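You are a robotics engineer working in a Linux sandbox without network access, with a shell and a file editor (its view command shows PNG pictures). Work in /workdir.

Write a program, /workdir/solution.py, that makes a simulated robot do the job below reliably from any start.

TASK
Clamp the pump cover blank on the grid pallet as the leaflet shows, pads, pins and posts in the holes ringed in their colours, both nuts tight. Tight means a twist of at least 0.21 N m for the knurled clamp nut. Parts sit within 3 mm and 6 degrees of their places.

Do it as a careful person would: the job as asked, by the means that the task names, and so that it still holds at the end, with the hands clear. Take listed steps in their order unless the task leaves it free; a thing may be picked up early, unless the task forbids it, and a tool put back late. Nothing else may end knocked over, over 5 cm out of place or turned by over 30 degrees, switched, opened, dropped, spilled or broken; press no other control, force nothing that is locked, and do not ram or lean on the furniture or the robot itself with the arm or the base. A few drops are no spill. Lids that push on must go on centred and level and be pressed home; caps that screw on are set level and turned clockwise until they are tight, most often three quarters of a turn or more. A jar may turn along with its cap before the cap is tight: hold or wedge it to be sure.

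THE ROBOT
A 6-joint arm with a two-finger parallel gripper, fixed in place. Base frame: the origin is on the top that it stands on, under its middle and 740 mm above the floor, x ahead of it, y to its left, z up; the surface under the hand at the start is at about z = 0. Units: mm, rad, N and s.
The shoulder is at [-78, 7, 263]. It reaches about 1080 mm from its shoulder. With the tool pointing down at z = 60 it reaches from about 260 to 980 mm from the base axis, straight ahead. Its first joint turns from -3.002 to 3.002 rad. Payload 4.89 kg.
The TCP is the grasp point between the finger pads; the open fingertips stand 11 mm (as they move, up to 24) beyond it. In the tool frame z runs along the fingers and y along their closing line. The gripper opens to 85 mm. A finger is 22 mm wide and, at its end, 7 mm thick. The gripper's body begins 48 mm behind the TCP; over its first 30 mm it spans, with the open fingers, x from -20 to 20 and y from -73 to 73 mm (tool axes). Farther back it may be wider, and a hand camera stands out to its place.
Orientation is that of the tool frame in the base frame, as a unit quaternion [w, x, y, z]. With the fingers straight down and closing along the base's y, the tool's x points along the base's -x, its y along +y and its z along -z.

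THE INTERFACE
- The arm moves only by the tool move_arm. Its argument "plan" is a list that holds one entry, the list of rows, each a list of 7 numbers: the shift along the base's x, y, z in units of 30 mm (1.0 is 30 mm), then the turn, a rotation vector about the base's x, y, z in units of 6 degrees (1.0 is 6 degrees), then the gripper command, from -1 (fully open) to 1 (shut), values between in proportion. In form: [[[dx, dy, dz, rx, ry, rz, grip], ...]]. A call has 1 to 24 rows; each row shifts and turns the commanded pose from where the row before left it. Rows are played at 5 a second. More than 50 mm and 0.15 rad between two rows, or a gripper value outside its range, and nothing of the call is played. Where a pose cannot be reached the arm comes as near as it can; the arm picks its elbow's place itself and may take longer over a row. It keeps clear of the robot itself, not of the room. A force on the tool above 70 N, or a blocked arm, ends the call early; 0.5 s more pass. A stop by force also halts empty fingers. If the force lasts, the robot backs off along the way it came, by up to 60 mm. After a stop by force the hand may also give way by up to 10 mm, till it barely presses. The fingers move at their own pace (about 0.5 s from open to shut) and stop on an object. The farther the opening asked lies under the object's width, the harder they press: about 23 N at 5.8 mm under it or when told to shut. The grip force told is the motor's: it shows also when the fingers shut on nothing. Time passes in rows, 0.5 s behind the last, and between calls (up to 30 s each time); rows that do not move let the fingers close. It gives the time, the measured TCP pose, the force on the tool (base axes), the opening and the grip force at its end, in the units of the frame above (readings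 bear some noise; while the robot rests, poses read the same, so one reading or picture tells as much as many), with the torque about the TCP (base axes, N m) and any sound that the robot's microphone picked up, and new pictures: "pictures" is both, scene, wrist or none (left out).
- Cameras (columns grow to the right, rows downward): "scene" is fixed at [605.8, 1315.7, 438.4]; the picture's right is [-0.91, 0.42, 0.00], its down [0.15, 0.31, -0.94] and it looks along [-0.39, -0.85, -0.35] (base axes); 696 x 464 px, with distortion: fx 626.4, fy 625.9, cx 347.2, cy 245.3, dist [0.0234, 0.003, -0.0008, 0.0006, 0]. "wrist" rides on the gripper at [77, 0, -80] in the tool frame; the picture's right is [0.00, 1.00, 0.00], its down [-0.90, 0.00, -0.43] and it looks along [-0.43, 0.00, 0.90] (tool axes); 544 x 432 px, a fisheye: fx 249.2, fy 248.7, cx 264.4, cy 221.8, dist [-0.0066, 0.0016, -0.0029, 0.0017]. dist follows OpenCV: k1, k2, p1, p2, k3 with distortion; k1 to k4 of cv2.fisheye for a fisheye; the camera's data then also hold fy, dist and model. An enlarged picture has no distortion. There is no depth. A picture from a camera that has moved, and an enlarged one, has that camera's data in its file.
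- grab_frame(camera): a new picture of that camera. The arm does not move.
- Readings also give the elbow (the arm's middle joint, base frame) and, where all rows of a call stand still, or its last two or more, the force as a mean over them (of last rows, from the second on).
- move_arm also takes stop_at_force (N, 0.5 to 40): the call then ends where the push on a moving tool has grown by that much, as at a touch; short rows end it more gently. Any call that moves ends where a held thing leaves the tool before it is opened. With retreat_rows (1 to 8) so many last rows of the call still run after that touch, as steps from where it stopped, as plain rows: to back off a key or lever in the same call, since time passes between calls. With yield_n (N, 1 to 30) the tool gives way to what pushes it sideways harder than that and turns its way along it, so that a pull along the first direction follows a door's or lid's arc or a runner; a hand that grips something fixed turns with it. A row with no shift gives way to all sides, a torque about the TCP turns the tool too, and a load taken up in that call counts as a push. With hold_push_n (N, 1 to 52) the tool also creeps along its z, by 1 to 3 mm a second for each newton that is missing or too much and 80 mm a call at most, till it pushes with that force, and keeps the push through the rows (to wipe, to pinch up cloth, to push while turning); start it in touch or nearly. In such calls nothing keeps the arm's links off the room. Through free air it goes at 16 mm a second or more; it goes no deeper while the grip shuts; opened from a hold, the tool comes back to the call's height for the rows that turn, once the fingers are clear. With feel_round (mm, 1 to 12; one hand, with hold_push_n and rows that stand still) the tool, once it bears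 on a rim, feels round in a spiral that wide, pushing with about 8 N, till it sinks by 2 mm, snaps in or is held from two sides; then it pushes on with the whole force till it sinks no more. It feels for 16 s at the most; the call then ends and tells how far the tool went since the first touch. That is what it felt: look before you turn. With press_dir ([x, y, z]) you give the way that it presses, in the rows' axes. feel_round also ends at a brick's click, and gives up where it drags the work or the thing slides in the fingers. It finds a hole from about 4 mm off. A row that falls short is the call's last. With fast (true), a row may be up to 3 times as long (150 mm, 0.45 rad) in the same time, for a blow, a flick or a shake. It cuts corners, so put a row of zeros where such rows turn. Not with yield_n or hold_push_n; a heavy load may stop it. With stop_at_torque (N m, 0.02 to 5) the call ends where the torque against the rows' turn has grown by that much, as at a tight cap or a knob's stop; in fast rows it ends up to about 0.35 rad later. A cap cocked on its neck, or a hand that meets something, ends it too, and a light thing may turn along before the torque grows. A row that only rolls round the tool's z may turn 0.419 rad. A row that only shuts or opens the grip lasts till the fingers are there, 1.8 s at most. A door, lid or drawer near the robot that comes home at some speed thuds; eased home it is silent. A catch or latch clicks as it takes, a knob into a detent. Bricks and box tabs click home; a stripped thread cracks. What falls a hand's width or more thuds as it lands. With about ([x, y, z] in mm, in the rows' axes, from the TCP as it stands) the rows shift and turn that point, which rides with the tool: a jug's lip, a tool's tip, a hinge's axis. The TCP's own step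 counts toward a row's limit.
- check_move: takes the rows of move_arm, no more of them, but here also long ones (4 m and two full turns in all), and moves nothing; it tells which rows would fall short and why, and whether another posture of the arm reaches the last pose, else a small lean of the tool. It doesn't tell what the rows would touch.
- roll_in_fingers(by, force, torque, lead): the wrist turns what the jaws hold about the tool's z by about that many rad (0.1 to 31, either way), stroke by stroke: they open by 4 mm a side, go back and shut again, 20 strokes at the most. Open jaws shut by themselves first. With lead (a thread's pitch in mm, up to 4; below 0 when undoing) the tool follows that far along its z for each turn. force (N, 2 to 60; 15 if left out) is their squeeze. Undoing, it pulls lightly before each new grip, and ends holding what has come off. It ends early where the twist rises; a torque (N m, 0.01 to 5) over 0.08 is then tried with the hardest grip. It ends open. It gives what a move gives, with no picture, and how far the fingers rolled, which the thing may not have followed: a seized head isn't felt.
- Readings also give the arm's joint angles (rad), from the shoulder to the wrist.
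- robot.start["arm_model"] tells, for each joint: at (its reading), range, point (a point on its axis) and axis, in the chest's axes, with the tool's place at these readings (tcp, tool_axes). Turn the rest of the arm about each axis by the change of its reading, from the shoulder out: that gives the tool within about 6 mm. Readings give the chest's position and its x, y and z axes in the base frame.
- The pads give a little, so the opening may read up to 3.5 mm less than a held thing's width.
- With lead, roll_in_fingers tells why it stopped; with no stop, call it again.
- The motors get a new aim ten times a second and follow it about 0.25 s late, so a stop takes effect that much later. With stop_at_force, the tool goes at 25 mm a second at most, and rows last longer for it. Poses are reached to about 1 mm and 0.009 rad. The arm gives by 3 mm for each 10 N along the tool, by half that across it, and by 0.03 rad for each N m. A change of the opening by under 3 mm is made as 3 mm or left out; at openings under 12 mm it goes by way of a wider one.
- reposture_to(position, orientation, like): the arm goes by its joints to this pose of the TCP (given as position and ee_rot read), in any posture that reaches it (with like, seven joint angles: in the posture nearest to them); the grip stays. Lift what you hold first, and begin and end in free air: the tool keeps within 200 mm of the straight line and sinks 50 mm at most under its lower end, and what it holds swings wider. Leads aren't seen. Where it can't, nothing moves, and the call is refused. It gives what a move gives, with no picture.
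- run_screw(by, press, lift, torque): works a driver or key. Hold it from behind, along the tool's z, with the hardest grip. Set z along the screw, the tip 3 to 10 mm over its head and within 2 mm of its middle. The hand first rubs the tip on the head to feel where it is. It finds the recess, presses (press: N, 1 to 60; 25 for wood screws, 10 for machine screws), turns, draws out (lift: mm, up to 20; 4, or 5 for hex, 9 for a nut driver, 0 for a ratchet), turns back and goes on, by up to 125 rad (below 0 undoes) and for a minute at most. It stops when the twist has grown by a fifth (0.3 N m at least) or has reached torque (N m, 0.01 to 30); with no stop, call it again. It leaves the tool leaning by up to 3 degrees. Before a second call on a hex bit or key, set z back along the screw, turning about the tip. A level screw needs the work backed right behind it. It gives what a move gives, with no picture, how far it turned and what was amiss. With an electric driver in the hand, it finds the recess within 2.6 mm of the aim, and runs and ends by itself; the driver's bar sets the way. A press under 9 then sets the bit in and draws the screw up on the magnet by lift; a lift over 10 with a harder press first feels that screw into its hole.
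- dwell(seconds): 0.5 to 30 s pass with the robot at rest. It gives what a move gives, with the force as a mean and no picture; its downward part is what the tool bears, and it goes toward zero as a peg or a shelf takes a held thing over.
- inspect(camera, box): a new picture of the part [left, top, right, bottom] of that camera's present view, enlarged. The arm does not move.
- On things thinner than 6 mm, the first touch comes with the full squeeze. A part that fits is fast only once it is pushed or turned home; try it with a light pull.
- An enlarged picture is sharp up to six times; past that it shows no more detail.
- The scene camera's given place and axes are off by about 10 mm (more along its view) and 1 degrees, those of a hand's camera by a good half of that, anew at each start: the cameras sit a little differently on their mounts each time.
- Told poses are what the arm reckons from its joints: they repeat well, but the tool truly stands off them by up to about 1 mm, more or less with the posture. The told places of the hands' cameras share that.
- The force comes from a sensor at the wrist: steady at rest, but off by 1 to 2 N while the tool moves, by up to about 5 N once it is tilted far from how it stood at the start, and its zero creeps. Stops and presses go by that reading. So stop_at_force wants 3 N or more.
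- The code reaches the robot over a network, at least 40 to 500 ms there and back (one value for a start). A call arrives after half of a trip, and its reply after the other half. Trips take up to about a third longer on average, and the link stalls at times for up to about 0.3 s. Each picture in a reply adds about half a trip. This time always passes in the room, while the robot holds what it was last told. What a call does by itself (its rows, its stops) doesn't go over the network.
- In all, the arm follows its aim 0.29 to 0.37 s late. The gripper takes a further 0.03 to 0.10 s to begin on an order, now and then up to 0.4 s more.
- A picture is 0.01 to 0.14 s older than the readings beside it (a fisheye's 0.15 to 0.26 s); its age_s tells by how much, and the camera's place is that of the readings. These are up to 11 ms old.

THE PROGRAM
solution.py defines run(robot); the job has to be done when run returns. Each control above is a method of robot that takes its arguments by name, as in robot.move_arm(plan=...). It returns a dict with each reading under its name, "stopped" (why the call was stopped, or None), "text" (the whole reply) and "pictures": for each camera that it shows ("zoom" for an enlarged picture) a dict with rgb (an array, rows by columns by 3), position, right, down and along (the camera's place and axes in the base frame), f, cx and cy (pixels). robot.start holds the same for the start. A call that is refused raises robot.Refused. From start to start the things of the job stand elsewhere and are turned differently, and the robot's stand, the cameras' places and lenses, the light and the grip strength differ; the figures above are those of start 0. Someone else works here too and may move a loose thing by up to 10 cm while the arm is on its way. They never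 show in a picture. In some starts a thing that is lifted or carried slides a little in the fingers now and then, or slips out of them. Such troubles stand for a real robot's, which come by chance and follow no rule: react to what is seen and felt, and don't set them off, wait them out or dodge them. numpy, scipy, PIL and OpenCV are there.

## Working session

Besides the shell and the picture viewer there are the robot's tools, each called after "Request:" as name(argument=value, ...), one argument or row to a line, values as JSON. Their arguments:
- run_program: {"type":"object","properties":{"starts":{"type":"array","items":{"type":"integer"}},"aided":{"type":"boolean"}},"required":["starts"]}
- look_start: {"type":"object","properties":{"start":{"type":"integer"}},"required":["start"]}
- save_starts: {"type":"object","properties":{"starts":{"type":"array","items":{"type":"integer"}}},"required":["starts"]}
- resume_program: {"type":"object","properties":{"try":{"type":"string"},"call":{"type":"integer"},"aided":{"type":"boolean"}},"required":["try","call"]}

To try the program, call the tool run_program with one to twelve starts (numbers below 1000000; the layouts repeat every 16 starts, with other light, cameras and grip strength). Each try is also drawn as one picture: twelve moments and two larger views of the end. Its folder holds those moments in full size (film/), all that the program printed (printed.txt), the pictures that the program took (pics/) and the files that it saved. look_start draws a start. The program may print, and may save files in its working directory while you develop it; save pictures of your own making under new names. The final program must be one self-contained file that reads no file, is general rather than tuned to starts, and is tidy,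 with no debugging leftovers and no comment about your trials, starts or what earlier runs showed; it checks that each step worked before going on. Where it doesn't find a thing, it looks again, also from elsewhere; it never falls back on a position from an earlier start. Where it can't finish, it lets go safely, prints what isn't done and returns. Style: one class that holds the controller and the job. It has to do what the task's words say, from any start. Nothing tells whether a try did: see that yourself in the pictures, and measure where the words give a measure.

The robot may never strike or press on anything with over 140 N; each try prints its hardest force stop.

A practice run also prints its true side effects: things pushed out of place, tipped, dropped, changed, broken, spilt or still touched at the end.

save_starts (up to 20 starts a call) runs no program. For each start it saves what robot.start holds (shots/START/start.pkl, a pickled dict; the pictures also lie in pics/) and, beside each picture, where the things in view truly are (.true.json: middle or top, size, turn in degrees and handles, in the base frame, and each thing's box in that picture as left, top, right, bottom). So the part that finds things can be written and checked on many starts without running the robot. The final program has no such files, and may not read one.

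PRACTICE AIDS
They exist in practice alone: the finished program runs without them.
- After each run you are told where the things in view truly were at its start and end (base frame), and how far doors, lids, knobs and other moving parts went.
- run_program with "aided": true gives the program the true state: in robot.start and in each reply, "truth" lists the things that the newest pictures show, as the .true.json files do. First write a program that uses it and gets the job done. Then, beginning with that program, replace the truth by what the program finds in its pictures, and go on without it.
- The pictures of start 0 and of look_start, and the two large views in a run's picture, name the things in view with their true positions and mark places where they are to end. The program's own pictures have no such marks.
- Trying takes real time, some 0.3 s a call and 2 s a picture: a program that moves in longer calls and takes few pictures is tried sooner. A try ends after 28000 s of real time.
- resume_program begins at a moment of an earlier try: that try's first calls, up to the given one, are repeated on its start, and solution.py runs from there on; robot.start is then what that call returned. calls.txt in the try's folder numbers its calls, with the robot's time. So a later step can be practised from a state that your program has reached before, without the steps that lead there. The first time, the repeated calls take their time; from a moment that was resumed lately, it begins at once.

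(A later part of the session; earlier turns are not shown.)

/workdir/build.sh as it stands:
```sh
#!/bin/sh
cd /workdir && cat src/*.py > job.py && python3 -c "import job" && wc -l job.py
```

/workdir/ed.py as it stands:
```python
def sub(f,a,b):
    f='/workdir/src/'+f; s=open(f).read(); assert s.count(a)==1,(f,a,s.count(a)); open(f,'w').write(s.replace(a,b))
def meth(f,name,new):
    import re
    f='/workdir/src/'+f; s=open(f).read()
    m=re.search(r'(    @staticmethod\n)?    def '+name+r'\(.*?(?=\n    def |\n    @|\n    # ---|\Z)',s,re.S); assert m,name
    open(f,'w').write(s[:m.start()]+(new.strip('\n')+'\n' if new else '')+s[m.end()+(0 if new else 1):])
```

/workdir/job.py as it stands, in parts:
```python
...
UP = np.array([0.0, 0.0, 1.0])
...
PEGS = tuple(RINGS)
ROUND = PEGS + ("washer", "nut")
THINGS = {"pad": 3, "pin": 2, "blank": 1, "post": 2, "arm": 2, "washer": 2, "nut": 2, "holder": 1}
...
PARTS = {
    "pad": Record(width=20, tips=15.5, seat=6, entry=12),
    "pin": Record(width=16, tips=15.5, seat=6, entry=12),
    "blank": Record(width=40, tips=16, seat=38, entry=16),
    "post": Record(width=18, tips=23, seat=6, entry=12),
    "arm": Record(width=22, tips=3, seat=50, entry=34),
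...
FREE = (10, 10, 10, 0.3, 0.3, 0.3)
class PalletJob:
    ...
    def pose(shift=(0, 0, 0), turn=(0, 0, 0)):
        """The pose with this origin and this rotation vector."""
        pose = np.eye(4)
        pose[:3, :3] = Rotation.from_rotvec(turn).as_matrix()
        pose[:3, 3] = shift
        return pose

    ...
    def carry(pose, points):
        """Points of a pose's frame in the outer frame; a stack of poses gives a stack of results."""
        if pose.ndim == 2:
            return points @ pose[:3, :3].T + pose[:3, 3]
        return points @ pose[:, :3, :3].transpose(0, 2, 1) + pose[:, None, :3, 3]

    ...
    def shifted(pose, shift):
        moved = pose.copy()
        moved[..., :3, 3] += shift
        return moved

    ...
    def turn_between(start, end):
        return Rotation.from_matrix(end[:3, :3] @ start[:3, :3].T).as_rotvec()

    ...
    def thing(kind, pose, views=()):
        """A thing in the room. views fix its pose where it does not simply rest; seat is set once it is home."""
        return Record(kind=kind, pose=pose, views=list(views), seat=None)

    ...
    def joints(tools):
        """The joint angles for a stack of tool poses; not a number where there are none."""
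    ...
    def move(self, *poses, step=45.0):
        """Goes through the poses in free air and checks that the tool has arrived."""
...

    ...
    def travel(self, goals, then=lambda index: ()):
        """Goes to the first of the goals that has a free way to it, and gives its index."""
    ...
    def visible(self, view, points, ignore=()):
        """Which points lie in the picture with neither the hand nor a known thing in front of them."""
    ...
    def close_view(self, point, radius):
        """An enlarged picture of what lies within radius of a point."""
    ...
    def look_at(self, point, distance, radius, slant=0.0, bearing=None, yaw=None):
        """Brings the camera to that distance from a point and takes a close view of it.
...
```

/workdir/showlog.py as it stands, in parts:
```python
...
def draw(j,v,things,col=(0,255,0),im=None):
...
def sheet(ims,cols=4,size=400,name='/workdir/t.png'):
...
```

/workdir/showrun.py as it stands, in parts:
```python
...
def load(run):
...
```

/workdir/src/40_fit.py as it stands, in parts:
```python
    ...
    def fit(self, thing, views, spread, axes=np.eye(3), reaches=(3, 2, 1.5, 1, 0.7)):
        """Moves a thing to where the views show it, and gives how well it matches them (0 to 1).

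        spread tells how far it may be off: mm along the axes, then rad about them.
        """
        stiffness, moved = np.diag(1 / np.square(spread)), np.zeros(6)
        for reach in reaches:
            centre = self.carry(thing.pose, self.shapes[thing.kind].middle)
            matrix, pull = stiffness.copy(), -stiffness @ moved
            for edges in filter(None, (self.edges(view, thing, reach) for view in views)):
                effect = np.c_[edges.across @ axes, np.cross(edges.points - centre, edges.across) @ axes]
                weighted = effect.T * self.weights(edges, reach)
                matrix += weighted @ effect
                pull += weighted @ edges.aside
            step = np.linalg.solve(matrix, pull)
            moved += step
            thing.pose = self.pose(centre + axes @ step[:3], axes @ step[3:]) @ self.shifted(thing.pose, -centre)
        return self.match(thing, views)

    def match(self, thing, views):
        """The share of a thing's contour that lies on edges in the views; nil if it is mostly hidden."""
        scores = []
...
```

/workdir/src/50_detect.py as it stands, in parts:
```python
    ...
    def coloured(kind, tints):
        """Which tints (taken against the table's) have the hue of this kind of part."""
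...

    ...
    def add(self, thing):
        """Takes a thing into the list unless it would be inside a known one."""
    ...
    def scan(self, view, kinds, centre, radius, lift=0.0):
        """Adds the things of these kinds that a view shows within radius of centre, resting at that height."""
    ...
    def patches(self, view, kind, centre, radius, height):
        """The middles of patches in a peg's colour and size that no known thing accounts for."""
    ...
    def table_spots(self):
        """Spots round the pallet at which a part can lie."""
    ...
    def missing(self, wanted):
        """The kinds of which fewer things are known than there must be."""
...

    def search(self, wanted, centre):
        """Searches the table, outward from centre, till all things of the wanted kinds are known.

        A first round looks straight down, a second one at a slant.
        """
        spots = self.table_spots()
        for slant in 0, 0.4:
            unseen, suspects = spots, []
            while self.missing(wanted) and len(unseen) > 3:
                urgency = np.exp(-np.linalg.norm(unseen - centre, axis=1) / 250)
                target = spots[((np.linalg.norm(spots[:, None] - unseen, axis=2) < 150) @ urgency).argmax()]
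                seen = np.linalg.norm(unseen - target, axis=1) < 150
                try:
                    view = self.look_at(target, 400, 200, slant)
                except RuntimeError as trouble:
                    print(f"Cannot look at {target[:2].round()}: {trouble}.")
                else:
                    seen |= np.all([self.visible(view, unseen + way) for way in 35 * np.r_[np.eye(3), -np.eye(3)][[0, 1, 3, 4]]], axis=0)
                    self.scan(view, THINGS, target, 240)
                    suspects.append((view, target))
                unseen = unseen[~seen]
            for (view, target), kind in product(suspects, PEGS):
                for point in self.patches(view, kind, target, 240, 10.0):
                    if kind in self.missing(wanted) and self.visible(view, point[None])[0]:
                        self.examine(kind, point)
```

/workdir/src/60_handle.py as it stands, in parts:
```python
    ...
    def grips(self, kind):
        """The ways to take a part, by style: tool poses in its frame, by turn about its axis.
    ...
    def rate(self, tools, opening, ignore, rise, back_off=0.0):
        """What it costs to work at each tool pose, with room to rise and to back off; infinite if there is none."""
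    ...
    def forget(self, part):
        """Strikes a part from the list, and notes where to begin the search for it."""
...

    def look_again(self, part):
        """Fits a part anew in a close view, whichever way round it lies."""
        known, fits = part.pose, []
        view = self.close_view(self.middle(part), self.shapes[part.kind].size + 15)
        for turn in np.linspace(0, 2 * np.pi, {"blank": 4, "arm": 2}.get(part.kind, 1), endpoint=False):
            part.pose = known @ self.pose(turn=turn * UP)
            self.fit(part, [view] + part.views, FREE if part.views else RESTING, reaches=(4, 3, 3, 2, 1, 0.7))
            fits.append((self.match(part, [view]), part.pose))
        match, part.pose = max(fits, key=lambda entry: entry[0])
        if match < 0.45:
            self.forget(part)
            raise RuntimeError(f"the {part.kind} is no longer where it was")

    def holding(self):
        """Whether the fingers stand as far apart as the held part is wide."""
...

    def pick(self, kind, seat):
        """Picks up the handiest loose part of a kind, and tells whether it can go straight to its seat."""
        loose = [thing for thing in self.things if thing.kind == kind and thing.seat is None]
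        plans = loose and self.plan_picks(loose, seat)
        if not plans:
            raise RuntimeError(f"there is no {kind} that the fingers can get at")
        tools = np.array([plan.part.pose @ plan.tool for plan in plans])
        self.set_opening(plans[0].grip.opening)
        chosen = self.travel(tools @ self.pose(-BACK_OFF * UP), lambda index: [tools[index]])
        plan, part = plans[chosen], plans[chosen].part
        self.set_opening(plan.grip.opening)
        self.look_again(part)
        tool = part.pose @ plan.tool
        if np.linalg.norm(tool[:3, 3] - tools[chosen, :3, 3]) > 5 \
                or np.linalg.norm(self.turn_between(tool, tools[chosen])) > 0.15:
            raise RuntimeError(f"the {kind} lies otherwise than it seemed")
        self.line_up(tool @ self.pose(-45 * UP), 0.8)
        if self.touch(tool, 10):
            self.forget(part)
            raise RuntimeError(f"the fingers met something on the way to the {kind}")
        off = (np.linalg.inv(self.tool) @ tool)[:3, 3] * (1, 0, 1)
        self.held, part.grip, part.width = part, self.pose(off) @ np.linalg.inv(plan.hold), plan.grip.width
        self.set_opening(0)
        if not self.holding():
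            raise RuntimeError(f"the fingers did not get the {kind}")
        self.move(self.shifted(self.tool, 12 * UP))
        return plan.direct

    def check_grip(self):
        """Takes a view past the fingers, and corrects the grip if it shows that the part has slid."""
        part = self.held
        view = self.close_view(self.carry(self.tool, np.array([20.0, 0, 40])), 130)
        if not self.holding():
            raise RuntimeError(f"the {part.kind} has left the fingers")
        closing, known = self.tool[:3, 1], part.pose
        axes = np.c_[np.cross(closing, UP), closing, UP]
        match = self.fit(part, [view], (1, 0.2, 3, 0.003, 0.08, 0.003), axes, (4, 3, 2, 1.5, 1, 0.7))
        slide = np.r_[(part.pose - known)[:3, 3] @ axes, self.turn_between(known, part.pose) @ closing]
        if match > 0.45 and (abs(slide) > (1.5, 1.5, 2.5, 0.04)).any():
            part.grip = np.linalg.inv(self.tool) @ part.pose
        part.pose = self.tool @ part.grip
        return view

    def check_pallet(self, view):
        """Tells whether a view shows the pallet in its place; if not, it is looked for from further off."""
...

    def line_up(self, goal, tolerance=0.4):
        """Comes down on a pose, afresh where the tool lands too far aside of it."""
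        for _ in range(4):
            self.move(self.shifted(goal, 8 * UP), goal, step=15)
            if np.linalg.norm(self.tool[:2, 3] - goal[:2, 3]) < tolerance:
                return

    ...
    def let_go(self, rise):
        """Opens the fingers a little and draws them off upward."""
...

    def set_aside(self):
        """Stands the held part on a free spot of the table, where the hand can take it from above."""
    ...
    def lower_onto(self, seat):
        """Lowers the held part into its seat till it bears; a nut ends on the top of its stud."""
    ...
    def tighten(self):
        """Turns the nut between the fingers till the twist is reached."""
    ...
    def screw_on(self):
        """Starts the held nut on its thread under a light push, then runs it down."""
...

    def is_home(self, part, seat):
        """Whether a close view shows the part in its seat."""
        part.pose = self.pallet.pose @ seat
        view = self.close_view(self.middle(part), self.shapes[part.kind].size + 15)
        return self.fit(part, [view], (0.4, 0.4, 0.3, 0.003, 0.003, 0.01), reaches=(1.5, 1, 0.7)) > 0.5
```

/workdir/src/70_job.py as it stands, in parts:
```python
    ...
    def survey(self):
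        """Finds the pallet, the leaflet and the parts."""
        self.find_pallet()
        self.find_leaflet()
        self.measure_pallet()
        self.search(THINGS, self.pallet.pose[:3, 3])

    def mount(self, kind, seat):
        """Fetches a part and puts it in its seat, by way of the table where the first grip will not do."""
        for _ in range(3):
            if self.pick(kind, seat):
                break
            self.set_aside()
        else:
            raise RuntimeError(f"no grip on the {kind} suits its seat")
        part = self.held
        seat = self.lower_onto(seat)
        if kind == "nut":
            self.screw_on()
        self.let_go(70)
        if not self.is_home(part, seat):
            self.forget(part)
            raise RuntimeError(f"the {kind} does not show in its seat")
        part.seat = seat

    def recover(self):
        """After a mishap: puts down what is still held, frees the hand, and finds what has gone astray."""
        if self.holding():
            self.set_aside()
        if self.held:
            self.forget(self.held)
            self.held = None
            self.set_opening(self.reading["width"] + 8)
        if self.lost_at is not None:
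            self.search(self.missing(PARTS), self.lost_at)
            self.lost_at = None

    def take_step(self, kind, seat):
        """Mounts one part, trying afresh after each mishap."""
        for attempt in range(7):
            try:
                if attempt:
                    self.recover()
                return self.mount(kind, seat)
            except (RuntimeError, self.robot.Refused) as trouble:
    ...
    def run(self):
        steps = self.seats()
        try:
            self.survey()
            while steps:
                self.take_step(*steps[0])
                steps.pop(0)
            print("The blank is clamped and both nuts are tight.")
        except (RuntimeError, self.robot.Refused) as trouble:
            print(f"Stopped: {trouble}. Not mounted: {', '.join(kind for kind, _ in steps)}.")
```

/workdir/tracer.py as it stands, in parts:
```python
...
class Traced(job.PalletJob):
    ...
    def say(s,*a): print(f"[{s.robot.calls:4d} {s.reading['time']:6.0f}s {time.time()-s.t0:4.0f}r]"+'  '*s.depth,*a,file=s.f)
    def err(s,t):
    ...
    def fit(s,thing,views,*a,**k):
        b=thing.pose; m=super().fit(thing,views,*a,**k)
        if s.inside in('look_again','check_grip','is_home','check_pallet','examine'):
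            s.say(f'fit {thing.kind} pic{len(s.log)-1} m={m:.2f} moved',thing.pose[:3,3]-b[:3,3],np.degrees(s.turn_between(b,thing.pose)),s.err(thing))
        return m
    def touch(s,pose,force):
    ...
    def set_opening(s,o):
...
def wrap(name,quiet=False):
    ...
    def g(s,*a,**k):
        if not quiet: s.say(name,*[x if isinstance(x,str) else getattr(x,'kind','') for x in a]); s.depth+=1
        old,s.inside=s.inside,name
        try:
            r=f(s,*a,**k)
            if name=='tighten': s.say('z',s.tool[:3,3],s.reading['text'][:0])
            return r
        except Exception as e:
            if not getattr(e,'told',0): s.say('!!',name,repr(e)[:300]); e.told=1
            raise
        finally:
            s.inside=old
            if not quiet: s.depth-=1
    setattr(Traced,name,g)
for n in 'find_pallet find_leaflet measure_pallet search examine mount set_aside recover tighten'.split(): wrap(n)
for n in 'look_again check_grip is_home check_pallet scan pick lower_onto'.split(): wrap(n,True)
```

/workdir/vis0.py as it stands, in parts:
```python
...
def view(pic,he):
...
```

```bash
cd /workdir && grep -v "line_up\|touch False\|fit pad\|fit pin\|fit post\| add " runs/015_start0/trace.txt | cut -c1-150 | sed -n '7,200p' | tail -75; echo; grep -v "line_up\|touch False\|fit pad\|fit pin" runs/015_start2/trace.txt | cut -c1-150 | head -64
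```

```text
[ 119    210s  200r]   shut w 16.0 lean 0.0 at [264.8 330.   39.1]
[ 123    215s  205r]   fit pallet pic25 m=0.83 moved [ 0.56 -0.4  -0.  ] [ 0.   -0.   -0.01] err [ 0.16 -0.67  0.09] tilt 0
[ 128    224s  212r]   touch True left [-0.06 -0.15 15.29] F [-0.5, 0.2, -0.2] w 16.0 e
[ 129    230s  221r]   feel [ -0.6   0.  -10.4] stopped in row 5: it sank and bears again, or is held from two sides; the commanded pose is now the me
[ 133    235s  226r] mount pin 
[ 141    252s  237r]   shut w 15.6 lean 0.0 at [356.4 252.7  39.9]
[ 145    259s  245r]   fit pallet pic28 m=0.84 moved [-0.71 -0.14 -0.  ] [0.   0.   0.01] err [-0.55 -0.82  0.09] tilt 0
[ 150    268s  256r]   touch True left [-0.12  0.86  5.18] F [-0.3, -0.7, 0.8] w 15.6 e
[ 154    273s  261r] mount blank 
[ 159    281s  268r]   fit blank pic30 m=0.81 moved [ 0.31 -1.09 -0.19] [-0.    0.    0.07] err [-0.63 -1.31 -0.25] tilt 0
[ 159    281s  268r]   fit blank pic30 m=0.35 moved [ 0.12 -1.05 -0.  ] [-0.   -0.   -0.98] err [-0.82 -1.28 -0.06] tilt 0
[ 159    281s  268r]   fit blank pic30 m=0.56 moved [ 0.33 -1.08 -0.16] [-0.    0.    0.01] err [-0.6  -1.3  -0.21] tilt 0
[ 159    281s  268r]   fit blank pic30 m=0.35 moved [ 0.11 -1.06 -0.  ] [-0.   -0.   -0.63] err [-0.83 -1.28 -0.06] tilt 0
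[ 162    290s  274r]   shut w 38.8 lean 0.0 at [277.1 671.1  39. ]
[ 166    295s  281r]   fit blank pic31 m=0.64 moved [ 0.89 -0.25 -1.09] [-0.01 -1.    0.  ] err [ 0.04 -0.89 -1.04] tilt 0
[ 166    295s  281r]   fit pallet pic31 m=0.72 moved [-0.01 -0.15 -0.01] [ 0.   -0.   -0.01] err [-0.56 -0.96  0.08] tilt 0
[ 171    304s  293r]   touch True left [0.25 0.94 4.98] F [0.2, -0.8, -2.3] w 38.4 e
[ 175    309s  300r]   fit blank pic32 m=0.73 moved [ 0.21  0.12 -0.06] [-0.01  0.   -0.08] err [-0.34 -0.82 -0.28] tilt 0
[ 175    309s  300r] mount post 
[ 183    325s  313r]   shut w 17.6 lean 0.0 at [ 85.7 490.7  47.4]
[ 187    331s  321r]   fit pallet pic34 m=0.82 moved [0.2  0.08 0.  ] [ 0.   -0.    0.03] err [-0.36 -0.89  0.08] tilt 0
[ 189    336s  328r]   touch True left [0.86 0.63 5.06] F [0.6, 0.2, 1.4] w 17.6 e
[ 193    341s  333r] mount post 
[ 201    357s  343r]   shut w 18.0 lean 0.0 at [285.  394.3  46.1]
[ 205    362s  348r]   fit pallet pic37 m=0.69 moved [-0.95  0.31 -0.  ] [-0.    0.   -0.01] err [-1.3  -0.57  0.08] tilt 0
[ 209    370s  356r]   touch True left [0.27 0.1  5.23] F [1.3, -0.6, 1.1] w 18.0 e
[ 213    375s  360r] mount arm 
[ 218    386s  370r]   fit arm pic39 m=0.66 moved [-2.68 -0.92 -0.09] [0.   0.   0.02] err [ 0.3  -0.43 -0.1 ] tilt 0
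[ 218    386s  370r]   fit arm pic39 m=0.25 moved [-0.02 -1.31 -0.01] [-0.    0.   -0.43] err [ 2.95 -0.81 -0.02] tilt 0
[ 222    395s  376r]   shut w 22.0 lean 0.0 at [198.3 822.2  27.2]
[ 227    404s  384r]   fit arm pic40 m=0.76 moved [ 0.06  1.22 -2.02] [-1.33  0.01 -0.01] err [ 0.15  0.95 -1.57] tilt 1
[ 227    404s  384r]   fit pallet pic40 m=0.74 moved [ 1.4  -0.38  0.01] [ 0.   -0.    0.07] err [ 0.1  -0.95  0.08] tilt 0
[ 232    414s  398r]   touch True left [0.63 0.21 5.87] F [0.1, -0.6, -1.6] w 22.0 
[ 236    419s  403r]   fit arm pic41 m=0.77 moved [ 0.2   0.29 -0.09] [-0.04  0.   -0.26] err [-0.18 -0.63 -0.26] tilt 0
[ 236    419s  403r] mount arm 
[ 241    430s  412r]   fit arm pic42 m=0.81 moved [ 0.05 -0.59 -0.13] [-0.   -0.    0.23] err [-0.5   0.12 -0.14] tilt 0
[ 241    430s  412r]   fit arm pic42 m=0.31 moved [-0.25 -0.45 -0.02] [0.   0.   0.24] err [-0.81  0.26 -0.03] tilt 0
[ 244    438s  418r]   shut w 22.0 lean 1.0 at [-60.1 730.7  28.2]
[ 248    444s  426r]   fit arm pic43 m=0.81 moved [-0.08  0.14 -1.12] [-0.92  0.01 -0.04] err [-0.18  0.45 -1.04] tilt 0
[ 248    444s  426r]   fit pallet pic43 m=0.83 moved [-0.67  0.36 -0.01] [-0.    0.   -0.06] err [-0.57 -0.59  0.07] tilt 0
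[ 250    450s  433r]   touch True left [0.18 0.42 5.34] F [-0.6, -0.7, -1.8] w 22.0 
[ 254    455s  439r]   fit arm pic44 m=0.86 moved [ 0.18  0.02 -0.18] [-0.03  0.01 -0.34] err [ 0.18 -0.54 -0.35] tilt 0
[ 254    455s  439r] mount washer 
[ 259    463s  445r]   fit washer pic45 m=0.78 moved [-1.72  0.11  0.04] [-0.   -0.   -0.01] err [-0.22 -0.63 -0.11] tilt 0
[ 262    471s  449r]   shut w 22.0 lean 0.0 at [104.9 640.9  26.3]
[ 266    478s  456r]   fit washer pic46 m=0.82 moved [ 0.03  0.66 -1.27] [ 1.56 -0.01  0.  ] err [-0.05  0.51 -0.58] tilt 0
[ 266    478s  456r]   fit pallet pic46 m=0.76 moved [ 0.99 -0.07  0.01] [-0. -0. -0.] err [ 0.42 -0.66  0.08] tilt 0
[ 271    487s  463r]   touch True left [0.3  0.05 5.01] F [-0.1, -0.2, -0.2] w 22.0 
[ 275    492s  468r]   fit washer pic47 m=0.68 moved [0.12 0.26 0.1 ] [ 0.02  0.01 -0.  ] err [ 0.01 -0.38 -0.21] tilt 0
[ 275    492s  468r] mount washer 
[ 280    501s  474r]   fit washer pic48 m=0.80 moved [-0.53 -1.59  0.05] [ 0.    0.   -0.25] err [ 0.13 -0.68 -0.1 ] tilt 0
[ 283    510s  480r]   shut w 22.0 lean 0.0 at [148.6 740.3  27.5]
[ 287    515s  487r]   fit washer pic49 m=0.71 moved [-0.05  0.28 -0.69] [-1.5   0.01  0.01] err [ 0.56 -0.21 -0.79] tilt 1
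[ 287    515s  487r]   fit pallet pic49 m=0.80 moved [-0.95  0.05 -0.  ] [-0.    0.   -0.02] err [-0.53 -0.61  0.08] tilt 0
[ 290    521s  495r]   touch True left [ 0.19 -0.07  5.32] F [-0.2, -0.8, 0.6] w 22.0 e
[ 294    526s  502r]   fit washer pic50 m=0.80 moved [-0.01 -0.11 -0.01] [0.01 0.   0.  ] err [ 0.   -0.7  -0.33] tilt 0
[ 294    526s  502r] mount nut 
[ 299    534s  508r]   fit nut pic51 m=0.91 moved [-2.62  1.33 -0.04] [-0.   -0.   -2.92] err [ 0.01 -0.04  1.21] tilt 0
[ 302    541s  513r]   shut w 29.2 lean 0.0 at [ 49.9 571.6  27. ]
[ 306    547s  520r]   fit nut pic52 m=0.83 moved [ 0.04  0.06 -0.67] [-3.31  0.93  0.01] err [0.04 0.59 0.33] tilt 1
[ 306    547s  520r]   fit pallet pic52 m=0.76 moved [ 0.79 -0.07  0.01] [-0.   -0.   -0.04] err [ 0.26 -0.69  0.09] tilt 0
[ 308    550s  524r]   touch True left [ 0.59  0.29 10.92] F [0.1, 0.0, 0.1] w 29.2 e
[ 310    555s  537r]   tighten
[ 314    839s 1092r]     z [174.1 379.9 104.4] 
[ 318    844s 1097r]   fit nut pic53 m=0.68 moved [-0.45 -0.43  0.04] [0. 0. 0.] err [ 0.21 -1.08  1.13] tilt 0
[ 318    844s 1097r] mount nut 
[ 323    853s 1104r]   fit nut pic54 m=0.94 moved [-0.09 -0.39 -0.06] [0.   0.   1.16] err [-0.71 -1.51  1.18] tilt 0
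[ 326    862s 1110r]   shut w 30.0 lean 0.0 at [ 47.3 730.7  27.5]
[ 331    870s 1121r]   fit nut pic55 m=0.86 moved [-0.13 -0.24 -0.57] [-2.99  1.77 -0.02] err [ 0.42 -0.28  0.29] tilt 2
[ 331    870s 1121r]   fit pallet pic55 m=0.80 moved [-1.09 -0.13  0.  ] [ 0.    0.   -0.07] err [-0.83 -0.82  0.09] tilt 0
[ 336    878s 1129r]   touch True left [ 0.51  0.23 10.17] F [1.0, 1.0, -2.5] w 29.6 e
[ 338    883s 1142r]   tighten
[ 342   1078s 1556r]     z [173.6 520.5 102.6] 
[ 346   1083s 1561r]   fit nut pic56 m=0.73 moved [-0.39  0.26  0.15] [ 0.    0.01 -0.  ] err [-0.54 -0.55  1.24] tilt 0
[ 346   1083s 1561r] end

[   0      0s    0r] find_pallet
[   4      5s    8r] find_leaflet
[  11     17s   19r] measure_pallet
[  31     51s   49r] search  
[  34     57s   58r]   add pad [ 655.06 -299.12   16.43] err [ 1.06 -0.12  0.43] tilt 0
[  34     57s   58r]   add washer [ 294.12 -232.52    4.85] err [ 0.12 -1.52 -0.15] tilt 0
[  34     57s   58r]   add pad [459.14 -62.47  16.43] err [-0.86 -1.47  0.43] tilt 0
[  34     57s   58r]   add pin [ 514.12 -269.45   23.75] err [ 0.12 -1.45 -0.25] tilt 0
[  34     57s   58r]   add pin [ 598.64 -259.07   23.74] err [ 0.64 -1.07 -0.26] tilt 0
[  34     57s   58r]   add nut [ 551.95 -316.48    8.24] err [-0.05 -0.48  1.24] tilt 0
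[  37     65s   66r]   add blank [268.8  -90.37  16.92] err [-1.2  -0.37 -0.08] tilt 0
[  37     65s   66r]   add arm [ 304.21 -317.2     7.98] err [ 0.21 -1.2  -0.02] tilt 0
[  37     65s   66r]   add arm [ 165.75 -123.      7.99] err [-0.25 -1.   -0.01] tilt 0
[  37     65s   66r]   add nut [ 195.06 -272.27    8.26] err [ 0.06 -1.27  1.26] tilt 0
[  37     65s   66r]   add washer [ 147.12 -438.18    4.84] err [ 0.12 -1.18 -0.16] tilt 0
[  41     77s   78r]   add pad [725.65 -31.55  16.43] err [ 0.65 -0.55  0.43] tilt 0
[  41     77s   78r]   add post [807.15 -72.96  25.74] err [ 1.15 -0.96 -0.26] tilt 0
[  44     85s   86r]   add holder [ 792.51 -210.43    8.53] 
[  70    155s  160r]   examine post 
[  80    174s  175r]     fit post pic23 m=0.08 moved [ 2.74 -0.07 -3.18] [  1.18 -15.74   1.92] err [-0.57  1.4   4.81] tilt 90
[  80    174s  175r]     fit post pic23 m=0.13 moved [-0.31 -0.06  3.35] [ 0.74  1.96 -1.46] err [-1.99 -1.23  3.74] tilt 90
[  80    174s  175r]     fit post pic23 m=0.23 moved [ 2.8  -0.28 -5.46] [ 9.36 -9.05  4.59] err [-0.5  -1.33  1.11] tilt 90
[  80    174s  175r]     fit post pic23 m=0.31 moved [-3.35 -1.78  0.39] [ 4.73  4.43 -6.71] err [-0.02 -3.93  3.39] tilt 90
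[  80    174s  175r]     fit post pic23 m=0.15 moved [-0.54 -1.58 -0.23] [ 1.37  2.43 -3.94] err [ 2.58 -2.3   1.82] tilt 90
[  80    174s  175r]     fit post pic23 m=0.09 moved [-3.57 -0.59 -0.21] [ 0.15 -2.87 -6.42] err [ 0.5   1.22 -0.25] tilt 90
[  80    174s  176r]     fit post pic23 m=0.09 moved [ 0.48  0.28 11.93] [  1.67 -15.8   -0.79] err [4.27 1.43 5.93] tilt 90
[  80    174s  176r]     fit post pic23 m=0.15 moved [-0.09  0.4  -0.14] [-1.07  0.66  1.89] err [2.82 1.66 1.36] tilt 90
[  80    174s  176r]     fit post pic23 m=0.27 moved [-0.57 -0.21  6.82] [10.24 -6.86  0.21] err [1.37 3.16 2.34] tilt 90
[  80    174s  176r]     fit post pic23 m=0.29 moved [ 2.99 -1.47  3.7 ] [ 5.99 10.4  -5.65] err [0.48 2.06 2.26] tilt 90
[  80    174s  176r]     fit post pic23 m=0.13 moved [ 1.84 -0.23 -3.02] [-4.48 -2.03 -2.29] err [-0.14  2.28  0.18] tilt 90
[  80    174s  176r]     fit post pic23 m=0.09 moved [-0.65  4.57  1.84] [ 1.59  3.6  -5.53] err [-4.04  4.48  1.09] tilt 90
[  80    174s  176r]     fit post pic23 m=0.27 moved [-1.27  2.09 -0.55] [ 2.39  2.62 -6.31] err [ 0.09  1.65 -2.17] tilt 90
[  80    174s  176r]     fit post pic23 m=0.26 moved [ 1.59  0.1  -0.9 ] [ 1.14  3.07 -4.93] err [0.47 1.35 2.72] tilt 90
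[  80    174s  176r]     fit post pic23 m=0.35 moved [-1.52 -0.07 -0.07] [-0.21  1.28 -2.22] err [-0.52 -4.13  3.15] tilt 90
[  80    174s  177r]   examine post 
[  89    185s  185r]     fit post pic26 m=0.07 moved [ 2.63  1.34 -5.15] [ -1.13 -16.31  -0.15] err [-0.68  2.52  3.08] tilt 90
[  89    185s  185r]     fit post pic26 m=0.14 moved [-0.23 -0.11  3.56] [ 5.01  4.79 -1.77] err [-1.81 -0.89  3.77] tilt 90
[  89    185s  185r]     fit post pic26 m=0.26 moved [ 2.97 -0.03 -5.53] [  7.11 -13.03   4.26] err [-0.34 -0.55  0.97] tilt 90
[  89    185s  185r]     fit post pic26 m=0.24 moved [-3.04  0.73 -5.43] [13.73  8.65 -5.57] err [ 0.18 -1.53  1.46] tilt 90
[  89    185s  185r]     fit post pic26 m=0.13 moved [-0.03 -1.49  0.35] [ 2.17 -0.19 -3.27] err [ 2.84 -1.86  2.16] tilt 90
[  89    185s  186r]     fit post pic26 m=0.09 moved [-3.57  0.38 -0.29] [-1.32  1.83 -4.7 ] err [0.1  2.05 1.09] tilt 90
[  89    185s  186r]     fit post pic26 m=0.10 moved [ 0.29  1.23 10.45] [  0.2  -19.06  -1.48] err [4.58 3.07 3.04] tilt 90
[  89    185s  186r]     fit post pic26 m=0.14 moved [-0.09  0.59 -0.87] [-1.99  0.89  1.56] err [2.8  2.46 0.93] tilt 90
[  89    185s  186r]     fit post pic26 m=0.28 moved [-0.62 -0.39  6.76] [11.72 -4.03  0.35] err [1.29 3.49 2.33] tilt 90
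[  89    185s  186r]     fit post pic26 m=0.28 moved [ 3.55 -1.25  4.22] [ 9.86  6.3  -6.58] err [0.67 3.04 1.  ] tilt 90
[  89    185s  186r]     fit post pic26 m=0.13 moved [ 1.92  0.15 -0.77] [-2.53 -0.85 -2.56] err [-0.09  3.02  1.41] tilt 90
[  89    185s  186r]     fit post pic26 m=0.10 moved [-1.22  4.04  2.21] [ 4.61  2.75 -4.35] err [-4.25  4.94  1.07] tilt 90
[  89    185s  186r]     fit post pic26 m=0.27 moved [-1.22  1.62 -1.16] [ 1.54  2.7  -4.87] err [ 0.26  2.05 -2.78] tilt 90
[  89    185s  186r]     fit post pic26 m=0.25 moved [ 1.64 -0.01 -1.21] [  0.53   3.35 -14.66] err [0.48 1.58 2.41] tilt 90
[  89    185s  186r]     fit post pic26 m=0.27 moved [-0.01 -0.11 -0.06] [1.08 1.48 0.3 ] err [1.25 3.41 2.19] tilt 90
[  89    185s  187r]   examine post 
[  98    195s  195r]     fit post pic29 m=0.07 moved [ 2.15  1.27 -3.03] [  1.58 -14.86  -0.59] err [-0.96  1.83  4.57] tilt 90
[  98    195s  195r]     fit post pic29 m=0.13 moved [-0.41  0.2   2.79] [ 1.21  1.8  -2.  ] err [-1.88 -0.95  3.35] tilt 90
[  98    195s  195r]     fit post pic29 m=0.23 moved [ 2.59 -0.32 -4.82] [ 9.12 -7.56  4.57] err [-0.52 -1.11  1.35] tilt 90
[  98    195s  195r]     fit post pic29 m=0.25 moved [-3.33 -0.68 -2.67] [ 9.54  4.07 -6.62] err [ 0.1  -2.87  2.48] tilt 90
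[  98    195s  196r]     fit post pic29 m=0.14 moved [-0.16 -1.56  0.63] [-0.82  5.29 -3.19] err [ 2.76 -2.19  2.44] tilt 90
[  98    195s  196r]     fit post pic29 m=0.10 moved [-3.59 -0.01 -0.51] [ 0.36 -0.25 -6.01] err [0.44 1.88 0.48] tilt 90
[  98    195s  196r]     fit post pic29 m=0.08 moved [ 0.47  0.63 11.48] [ -0.6  -21.43  -2.88] err [5.19 2.76 3.07] tilt 90
[  98    195s  196r]     fit post pic29 m=0.14 moved [-0.19  0.32 -0.83] [-2.57  2.28  1.83] err [2.82 1.85 1.64] tilt 90
[  98    195s  196r]     fit post pic29 m=0.27 moved [-0.62 -0.3   6.62] [11.2  -5.8   0.17] err [1.34 3.36 2.  ] tilt 90
[  98    195s  196r]     fit post pic29 m=0.30 moved [ 3.68 -1.72  3.16] [ 5.9  10.44 -7.03] err [0.64 2.1  1.82] tilt 90
[  98    195s  196r]     fit post pic29 m=0.13 moved [ 1.72 -0.07 -1.89] [-2.71 -0.97 -2.4 ] err [-0.19  2.59  0.39] tilt 90
[  98    195s  197r]     fit post pic29 m=0.09 moved [-0.86  4.76  2.25] [ 4.13  3.76 -5.32] err [-4.13  5.04  0.83] tilt 90
[  98    195s  197r]     fit post pic29 m=0.27 moved [-1.24  1.82 -1.04] [  1.64   2.83 -19.08] err [ 0.22  1.8  -2.65] tilt 90
```

View /workdir/runs/015_start0/film.png

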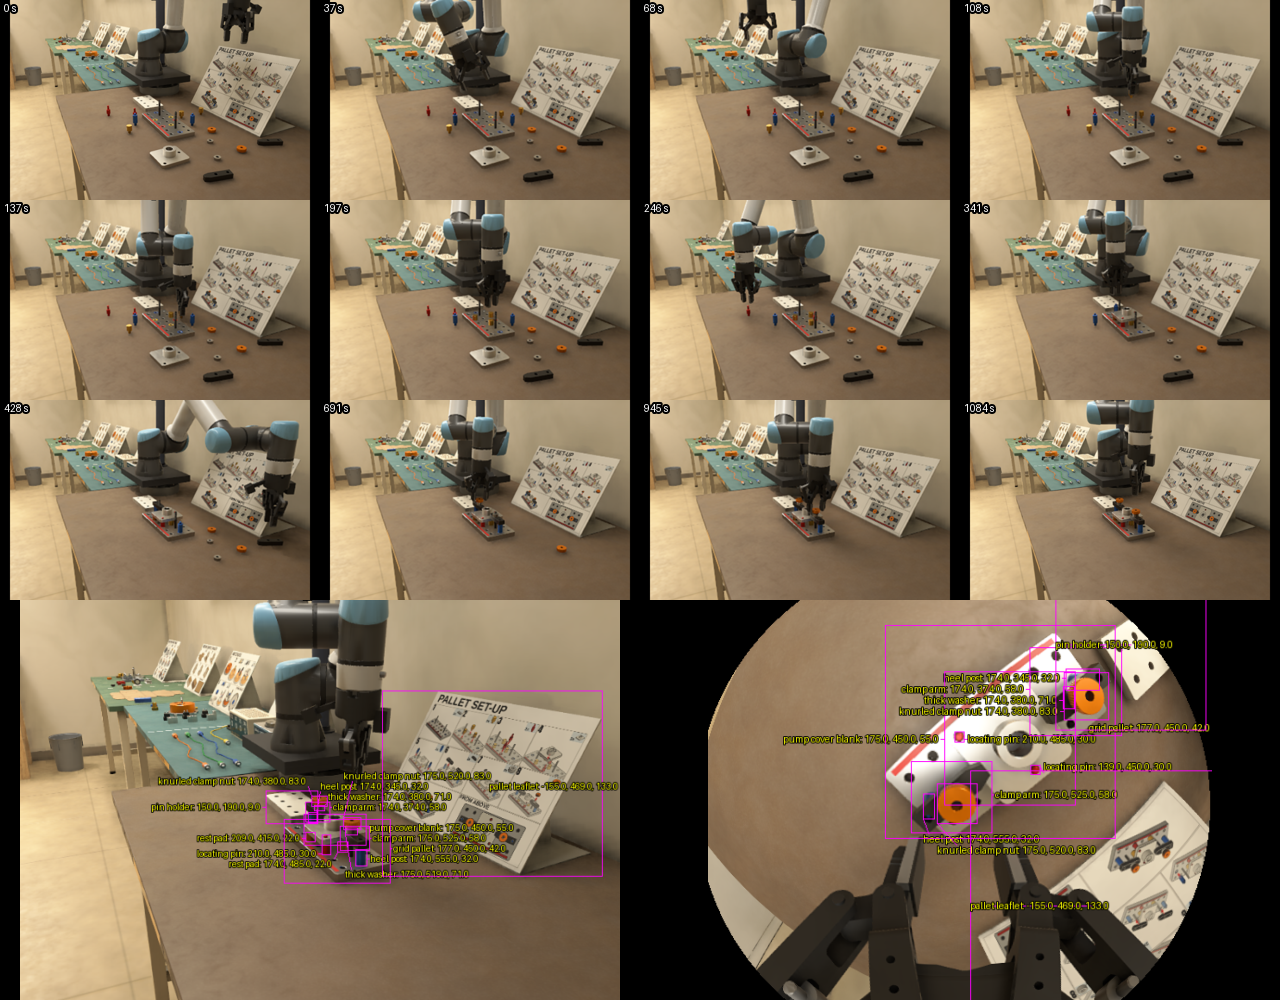

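```bash
cd /workdir && sed -n '306,318p' runs/015_start0/calls.txt | cut -c1-330; ls -l --time-style=full-iso runs/015_start*/trace.txt runs/015_start*/pics/000_wrist.png 2>/dev/null; ls runs/015_start0; python3 showrun.py 015_start2 "[21,22,23]" holder,pad
```

```text
306 547.0 s inspect
307 548.7 s move_arm
308 550.3 s move_arm
309 552.1 s move_arm
310 555.0 s move_arm
311 617.6 s roll_in_fingers
312 691.5 s roll_in_fingers
313 757.0 s roll_in_fingers
314 838.9 s roll_in_fingers
315 840.9 s move_arm
316 842.5 s move_arm
317 844.0 s move_arm
318 844.2 s inspect
-rw-r--r-- 1 agent agent 365213 1970-01-01 00:00:00.000000000 +0000 runs/015_start0/pics/000_wrist.png
-rw-r--r-- 1 agent agent  14928 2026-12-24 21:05:39.936543093 +0000 runs/015_start0/trace.txt
-rw-r--r-- 1 agent agent 301443 1970-01-01 00:00:00.000000000 +0000 runs/015_start2/pics/000_wrist.png
-rw-r--r-- 1 agent agent  20296 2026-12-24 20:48:17.472589909 +0000 runs/015_start2/trace.txt
calls.txt
film
film.png
log.pkl
pics
printed.txt
solution.py
trace.txt
```

View /workdir/t.png

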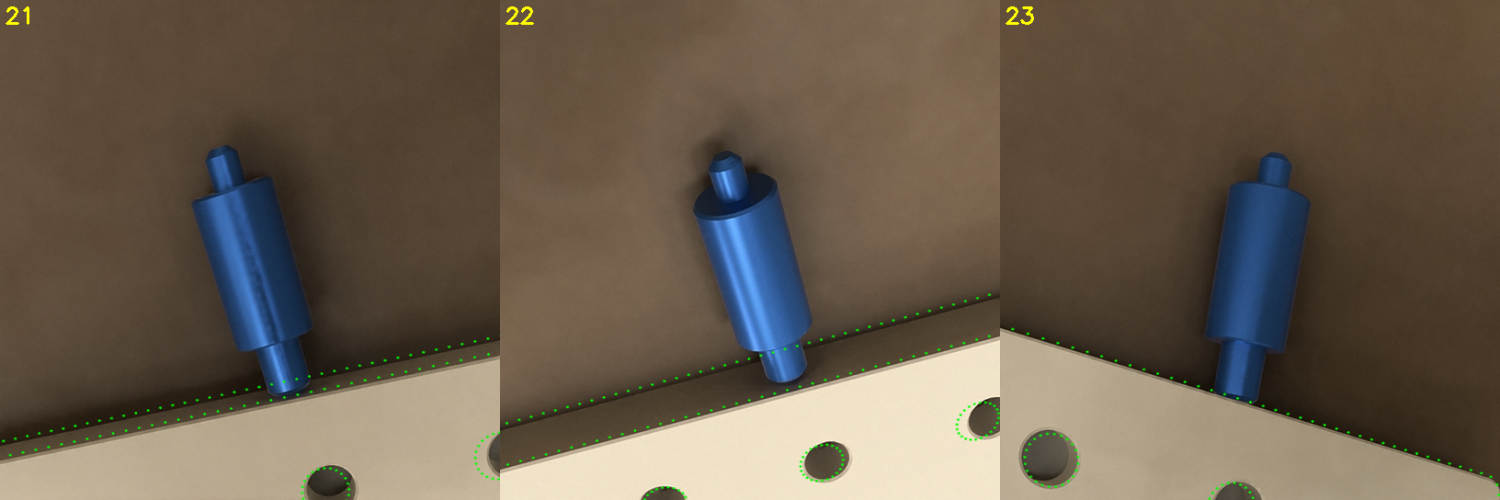

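```bash
cd /workdir && python3 - <<'EOF'
from ed import *
F='50_detect.py'
meth(F,'examine','''
    def silhouette(self, view, kind):
        """A view that shows nothing but what has the colour of this kind of part."""
        mask = self.coloured(kind, view.image - np.median(view.image[::8, ::8], axis=(0, 1))).astype(np.uint8)
        for operation, size in (cv2.MORPH_OPEN, 3), (cv2.MORPH_CLOSE, 25):
            mask = cv2.morphologyEx(mask, operation, cv2.getStructuringElement(cv2.MORPH_ELLIPSE, (size, size)))
        mask = cv2.GaussianBlur(mask.astype(np.float32), (0, 0), 1.5)
        return Record(**{**vars(view), "image": np.dstack([mask, 0 * mask, 0 * mask])})

    def fit_peg(self, kind, views, point):
        """Adds the peg that stands, lies or leans near a point, if these views from several sides show one."""
        peg, found = self.thing(kind, None, views), []
        masks = [self.silhouette(view, kind) for view in views]
        ways = [(np.pi / 2, turn) for turn in np.arange(12) * np.pi / 6] + [(0, 0), (np.pi, 0)]
        for (tilt, turn), middle in product(ways, self.patches(views[0], kind, point, 45, point[2])):
            peg.pose = self.pose(middle, turn * UP) @ self.pose(turn=(0, tilt, 0))
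            peg.pose = peg.pose @ self.pose(-1.1 * self.shapes[kind].middle)
            found.append((self.fit(peg, masks, FREE, reaches=(9, 7, 5, 5, 4, 3, 2, 1)), peg.pose))
        for i, (_, peg.pose) in enumerate(found):
            found[i] = self.fit(peg, views, FREE, reaches=(2, 1.5, 1, 0.7)), peg.pose
        match, peg.pose = max(found, key=lambda entry: entry[0], default=(0, None))
        if match > 0.5:
            self.add(peg)

    def examine(self, kind, point):
        """Looks closely, from three sides, for a peg near a point."""
        views = [self.look_at(point, 220, 50)]
        for bearing in self.bearing(point) + np.array([2.2, -2.2]):
            views.append(self.look_at(point, 220, 50, slant=0.4, bearing=bearing))
        self.fit_peg(kind, views, point)
''')
EOF
./build.sh; cat > t_ex.py <<'EOF'
from showrun import *
np.set_printoptions(precision=2,suppress=True)
j,at,log=load(sys.argv[1]); i0=int(sys.argv[2]); kind=sys.argv[3]; pt=np.array(eval(sys.argv[4]),float)
V=[at(i) for i in range(i0,i0+3)]
f=j.fit; R=[]
def fit(t,v,*a,**k):
    m=f(t,v,*a,**k); R.append(f"{m:.2f} {j.middle(t)} {t.pose[:3,2]}"); return m
j.fit=fit; t0=time.time(); n=len(j.things); j.fit_peg(kind,V,pt); print(time.time()-t0, len(j.things)-n)
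h=len(R)//2
for a,b in zip(R[:h],R[h:]): print(a,'->',b)
ims=[draw(j,v,j.things[n:]) for v in V]+[np.dstack([(j.silhouette(v,kind).image[...,0]*255).astype(np.uint8)]*3) for v in V]
sheet(ims,cols=3,size=450)
EOF
python3 t_ex.py 015_start2 21 post "(757,-273,10)"
```

```text
1192 job.py
3.339139938354492 1
0.03 [ 761.83 -270.59    9.22] [0.82 0.04 0.58] -> 0.12 [ 761.99 -270.44    8.82] [0.81 0.04 0.58]
0.08 [ 753.73 -275.21   10.82] [ 0.83  0.5  -0.25] -> 0.14 [ 753.57 -275.41   11.06] [ 0.82  0.5  -0.26]
0.23 [ 756.57 -274.12    8.37] [0.28 0.96 0.08] -> 0.31 [ 756.63 -274.02    8.99] [0.28 0.96 0.1 ]
0.33 [ 756.03 -277.22    9.97] [ 0.21  0.98 -0.05] -> 0.53 [ 755.94 -277.53   10.14] [ 0.22  0.97 -0.03]
0.06 [ 760.72 -276.5    10.86] [-0.42  0.86 -0.28] -> 0.14 [ 760.82 -276.57   11.15] [-0.41  0.86 -0.3 ]
0.07 [ 754.74 -269.27    9.58] [-0.91  0.4   0.06] -> 0.12 [ 754.63 -268.99    8.86] [-0.92  0.39  0.07]
0.03 [ 765.92 -270.24   10.6 ] [-0.79 -0.   -0.61] -> 0.12 [ 765.94 -270.29   10.48] [-0.79 -0.01 -0.61]
0.08 [ 757.94 -272.71    8.18] [-0.8  -0.56  0.22] -> 0.15 [ 757.97 -272.59    8.11] [-0.8  -0.56  0.2 ]
0.27 [ 757.95 -270.67   11.93] [-0.27 -0.95 -0.16] -> 0.47 [ 757.75 -271.23   11.64] [-0.26 -0.96 -0.12]
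0.57 [ 757.03 -272.83   10.37] [-0.23 -0.97  0.02] -> 0.80 [ 756.99 -272.93   10.18] [-0.23 -0.97  0.01]
0.07 [ 758.1  -272.      8.73] [ 0.39 -0.9   0.21] -> 0.16 [ 758.21 -271.86    8.8 ] [ 0.39 -0.9   0.19]
0.05 [ 748.92 -267.89    9.24] [ 0.95 -0.31 -0.1 ] -> 0.10 [ 748.66 -267.65    8.47] [ 0.95 -0.29 -0.13]
0.16 [ 756.1  -276.5     5.66] [0.08 0.26 0.96] -> 0.30 [ 756.13 -276.72    6.08] [0.08 0.28 0.96]
0.15 [ 756.52 -275.73   10.57] [-0.08 -0.22 -0.97] -> 0.25 [ 756.41 -276.09   10.08] [-0.08 -0.24 -0.97]
```

```bash
cd /workdir && python3 - <<'EOF'
from ed import *
sub('40_fit.py','''            moved += step
            thing.pose = self.pose(centre + axes @ step[:3], axes @ step[3:]) @ self.shifted(thing.pose, -centre)
''','''            moved += step
            turn, axis = axes @ step[3:], thing.pose[:3, 2]
            if thing.kind in ROUND:
                turn -= axis * (axis @ turn)
            thing.pose = self.pose(centre + axes @ step[:3], turn) @ self.shifted(thing.pose, -centre)
''')
F='50_detect.py'
sub(F,'''        if match > 0.5:
            self.add(peg)
''','''        if match > 0.5:
            self.settle(peg)
            self.add(peg)
''')
sub(F,'''    def fit_peg(''','''    def settle(self, part):
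        """Puts a part exactly on the table if it nearly touches it."""
        lowest = self.carry(part.pose, self.shapes[part.kind].corners)[:, 2].min()
        if lowest < 3:
            part.pose = self.shifted(part.pose, (0.2 - lowest) * UP)

    def fit_peg(''')
meth(F,'search','''
    def search(self, wanted, centre):
        """Searches the table, outward from centre, till all things of the wanted kinds are known.

        A first round looks straight down, a second one at a slant.
        """
        spots, ring = self.table_spots(), 35 * np.array([(1, 0, 0), (0, 1, 0), (-1, 0, 0), (0, -1, 0)])
        for slant in 0, 0.4:
            unseen, examined = spots, []
            while self.missing(wanted) and len(unseen) > 3:
                urgency = np.exp(-np.linalg.norm(unseen - centre, axis=1) / 250)
                target = spots[((np.linalg.norm(spots[:, None] - unseen, axis=2) < 150) @ urgency).argmax()]
                seen = np.linalg.norm(unseen - target, axis=1) < 150
                try:
                    view = self.look_at(target, 400, 200, slant)
                    seen |= np.all([self.visible(view, unseen + aside) for aside in ring], axis=0)
                    self.scan(view, THINGS, target, 240)
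                    for kind in PEGS:
                        for point in self.patches(view, kind, target, 220, 10.0):
                            if kind in self.missing(wanted) and all(np.linalg.norm(point - old) > 25 for old in examined):
                                examined.append(point)
                                self.examine(kind, point)
                except RuntimeError as trouble:
                    print(f"Cannot look at {target[:2].round()}: {trouble}.")
                unseen = unseen[~seen]
''')
F='60_handle.py'
sub(F,'''        match, part.pose = max(fits, key=lambda entry: entry[0])
        if match < 0.45:''','''        match, part.pose = max(fits, key=lambda entry: entry[0])
        if part.views:
            self.settle(part)
        if match < 0.45:''')
sub(F,'''        if not plans:
            raise''','''        if not plans:
            for part in loose:
                self.forget(part)
            raise''')
sub(F,'''        self.move(self.shifted(self.tool, 12 * UP))
''','''        part.bias = np.linalg.inv(part.pose) @ self.seen_pose(self.view_past_fingers())[1]
        self.move(self.shifted(self.tool, 12 * UP))
''')
meth(F,'check_grip','''
    def view_past_fingers(self):
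        return self.close_view(self.carry(self.tool, np.array([20.0, 0, 40])), 130)

    def seen_pose(self, view):
        """Where a view shows the held part, which can only slide and swing along the pads, with the match."""
        part, closing = self.held, self.tool[:3, 1]
        known, onward = part.pose, np.cross(closing, UP) / np.linalg.norm(np.cross(closing, UP))
        axes = np.c_[onward, closing, np.cross(onward, closing)]
        match = self.fit(part, [view], (1.5, 0.2, 3, 0.003, 0.08, 0.003), axes, (4, 3, 2, 1.5, 1, 0.7))
        seen, part.pose = part.pose, known
        return match, seen

    def check_grip(self):
        """Takes a view past the fingers, and corrects the grip if the part has slid since it was picked up."""
        part, view = self.held, self.view_past_fingers()
        if not self.holding():
            raise RuntimeError(f"the {part.kind} has left the fingers")
        for _ in range(2):
            match, seen = self.seen_pose(view)
            slide = np.linalg.inv(part.pose) @ seen @ np.linalg.inv(part.bias)
            if match < 0.45 or (np.linalg.norm(slide[:3, 3] * (1, 1, 0.6)) < 1 and slide[2, 2] > np.cos(0.03)):
                break
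            part.grip, part.pose = part.grip @ slide, part.pose @ slide
        return view
''')
meth(F,'is_home','''
    def is_home(self, part, seat):
        """Whether the part shows in its seat: from where the hand is, or else from one of two other sides."""
        for aside in None, 1.2, -1.2:
            middle = self.carry(self.pallet.pose @ seat, self.shapes[part.kind].middle)
            if aside is None:
                view = self.close_view(middle, self.shapes[part.kind].size + 15)
            else:
                view = self.look_at(middle, 220, 90, 0.4, self.bearing(middle) + aside)
                if not self.check_pallet(view):
                    continue
            part.pose = self.pallet.pose @ seat
            if self.fit(part, [view], (0.4, 0.4, 0.3, 0.003, 0.003, 0.01), reaches=(1.5, 1, 0.7)) > 0.55:
                return True
        return False
''')
F='70_job.py'
meth(F,'mount','''
    def mount(self, kind, seat):
        """Fetches a part and puts it in its seat, by way of the table where the first grip will not do."""
        for _ in range(3):
            if self.pick(kind, seat):
                break
            self.set_aside()
        else:
            raise RuntimeError(f"no grip on the {kind} suits its seat")
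        part = self.held
        seat = self.lower_onto(seat)
        if kind == "nut":
            self.screw_on()
        self.let_go(70)
        if not self.is_home(part, seat):
            self.forget(part)
            raise RuntimeError(f"the {kind} does not show in its seat")
        part.seat = seat

    def check_nuts(self):
        """Tries both nuts once more, since each clamp may have eased the other."""
        grip = self.grips("nut")[0]
        for nut in [thing for thing in self.things if thing.kind == "nut" and thing.seat is not None]:
            self.set_opening(grip.opening)
            for _ in range(3):
                tools = nut.pose @ grip.tools
                costs = self.rate(tools, grip.opening, [nut], 60) + abs(self.joints(tools)[:, 5] + 0.5)
                order = np.argsort(costs)[:np.isfinite(costs).sum()]
                tool = grip.tools[order[self.travel(self.shifted(tools[order], 60 * UP))]]
                if self.check_pallet(self.view_past_fingers()):
                    break
            self.line_up(self.shifted(nut.pose @ tool, 20 * UP))
            if self.touch(nut.pose @ tool, 8):
                raise RuntimeError("the fingers met something on the way to a nut")
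            self.tighten()
            self.move(self.shifted(self.tool, 100 * UP), step=15)
''')
sub(F,'''        if self.lost_at is not None:
            self.search(self.missing(PARTS), self.lost_at)
            self.lost_at = None
''','''        self.search(self.missing(PARTS), self.lost_at)
''')
sub(F,'''        self.search(THINGS, self.pallet.pose[:3, 3])''','''        self.lost_at = self.pallet.pose[:3, 3]
        self.search(THINGS, self.lost_at)''')
sub(F,'''            print("The blank''','''            self.check_nuts()
            print("The blank''')
s=open('/workdir/tracer.py').read()
s=s.replace("'look_again','check_grip','is_home','check_pallet','examine'","'look_again','seen_pose','is_home','check_pallet'").replace("'look_again check_grip is_home","'look_again seen_pose is_home")
s=s.replace("s.reading['text'][:0]","[l[:200] for l in s.reading['text'].split('\\n') if 'roll' in l or 'stop' in l]").replace("recover tighten'","recover tighten check_nuts'")
s=s.replace("    def line_up(","""    def check_grip(s):
        g=s.held.grip; v=super().check_grip(); d=s.held.grip@np.linalg.inv(g)
        s.say('SLID' if g is not s.held.grip else 'grip',(s.held.grip-g)[:3,3],np.degrees(s.turn_between(g,s.held.grip)),s.err(s.held)); return v
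    def note(s,r):
        super().note(r)
        if hasattr(s,'robot') and ('rolled' in r['text'] or (r.get('stopped') and 'as much as was asked' not in r['stopped'] and 'it sank' not in r['stopped'])): s.say('TEXT',s.tool[:3,3],r['width'],[l[:250] for l in r['text'].split('\\n') if 'roll' in l or 'stop' in l or 'sound' in l])
        return r
    def line_up(""")
open('/workdir/tracer.py','w').write(s)
EOF
./build.sh; cat > tr.sh <<'EOF'
#!/bin/sh
# short trace summary
for d in /workdir/runs/$1*; do echo "== $(basename $d) $(tail -1 $d/trace.txt | cut -c1-22)"; grep -E '!!|SLID|TEXT.*(left|slip|force|block)|refused|Error|examine|set_aside|recover' $d/trace.txt | cut -c1-${2:-170} | head -${3:-14}; done
EOF
chmod +x tr.sh
```

```text
1242 job.py
```

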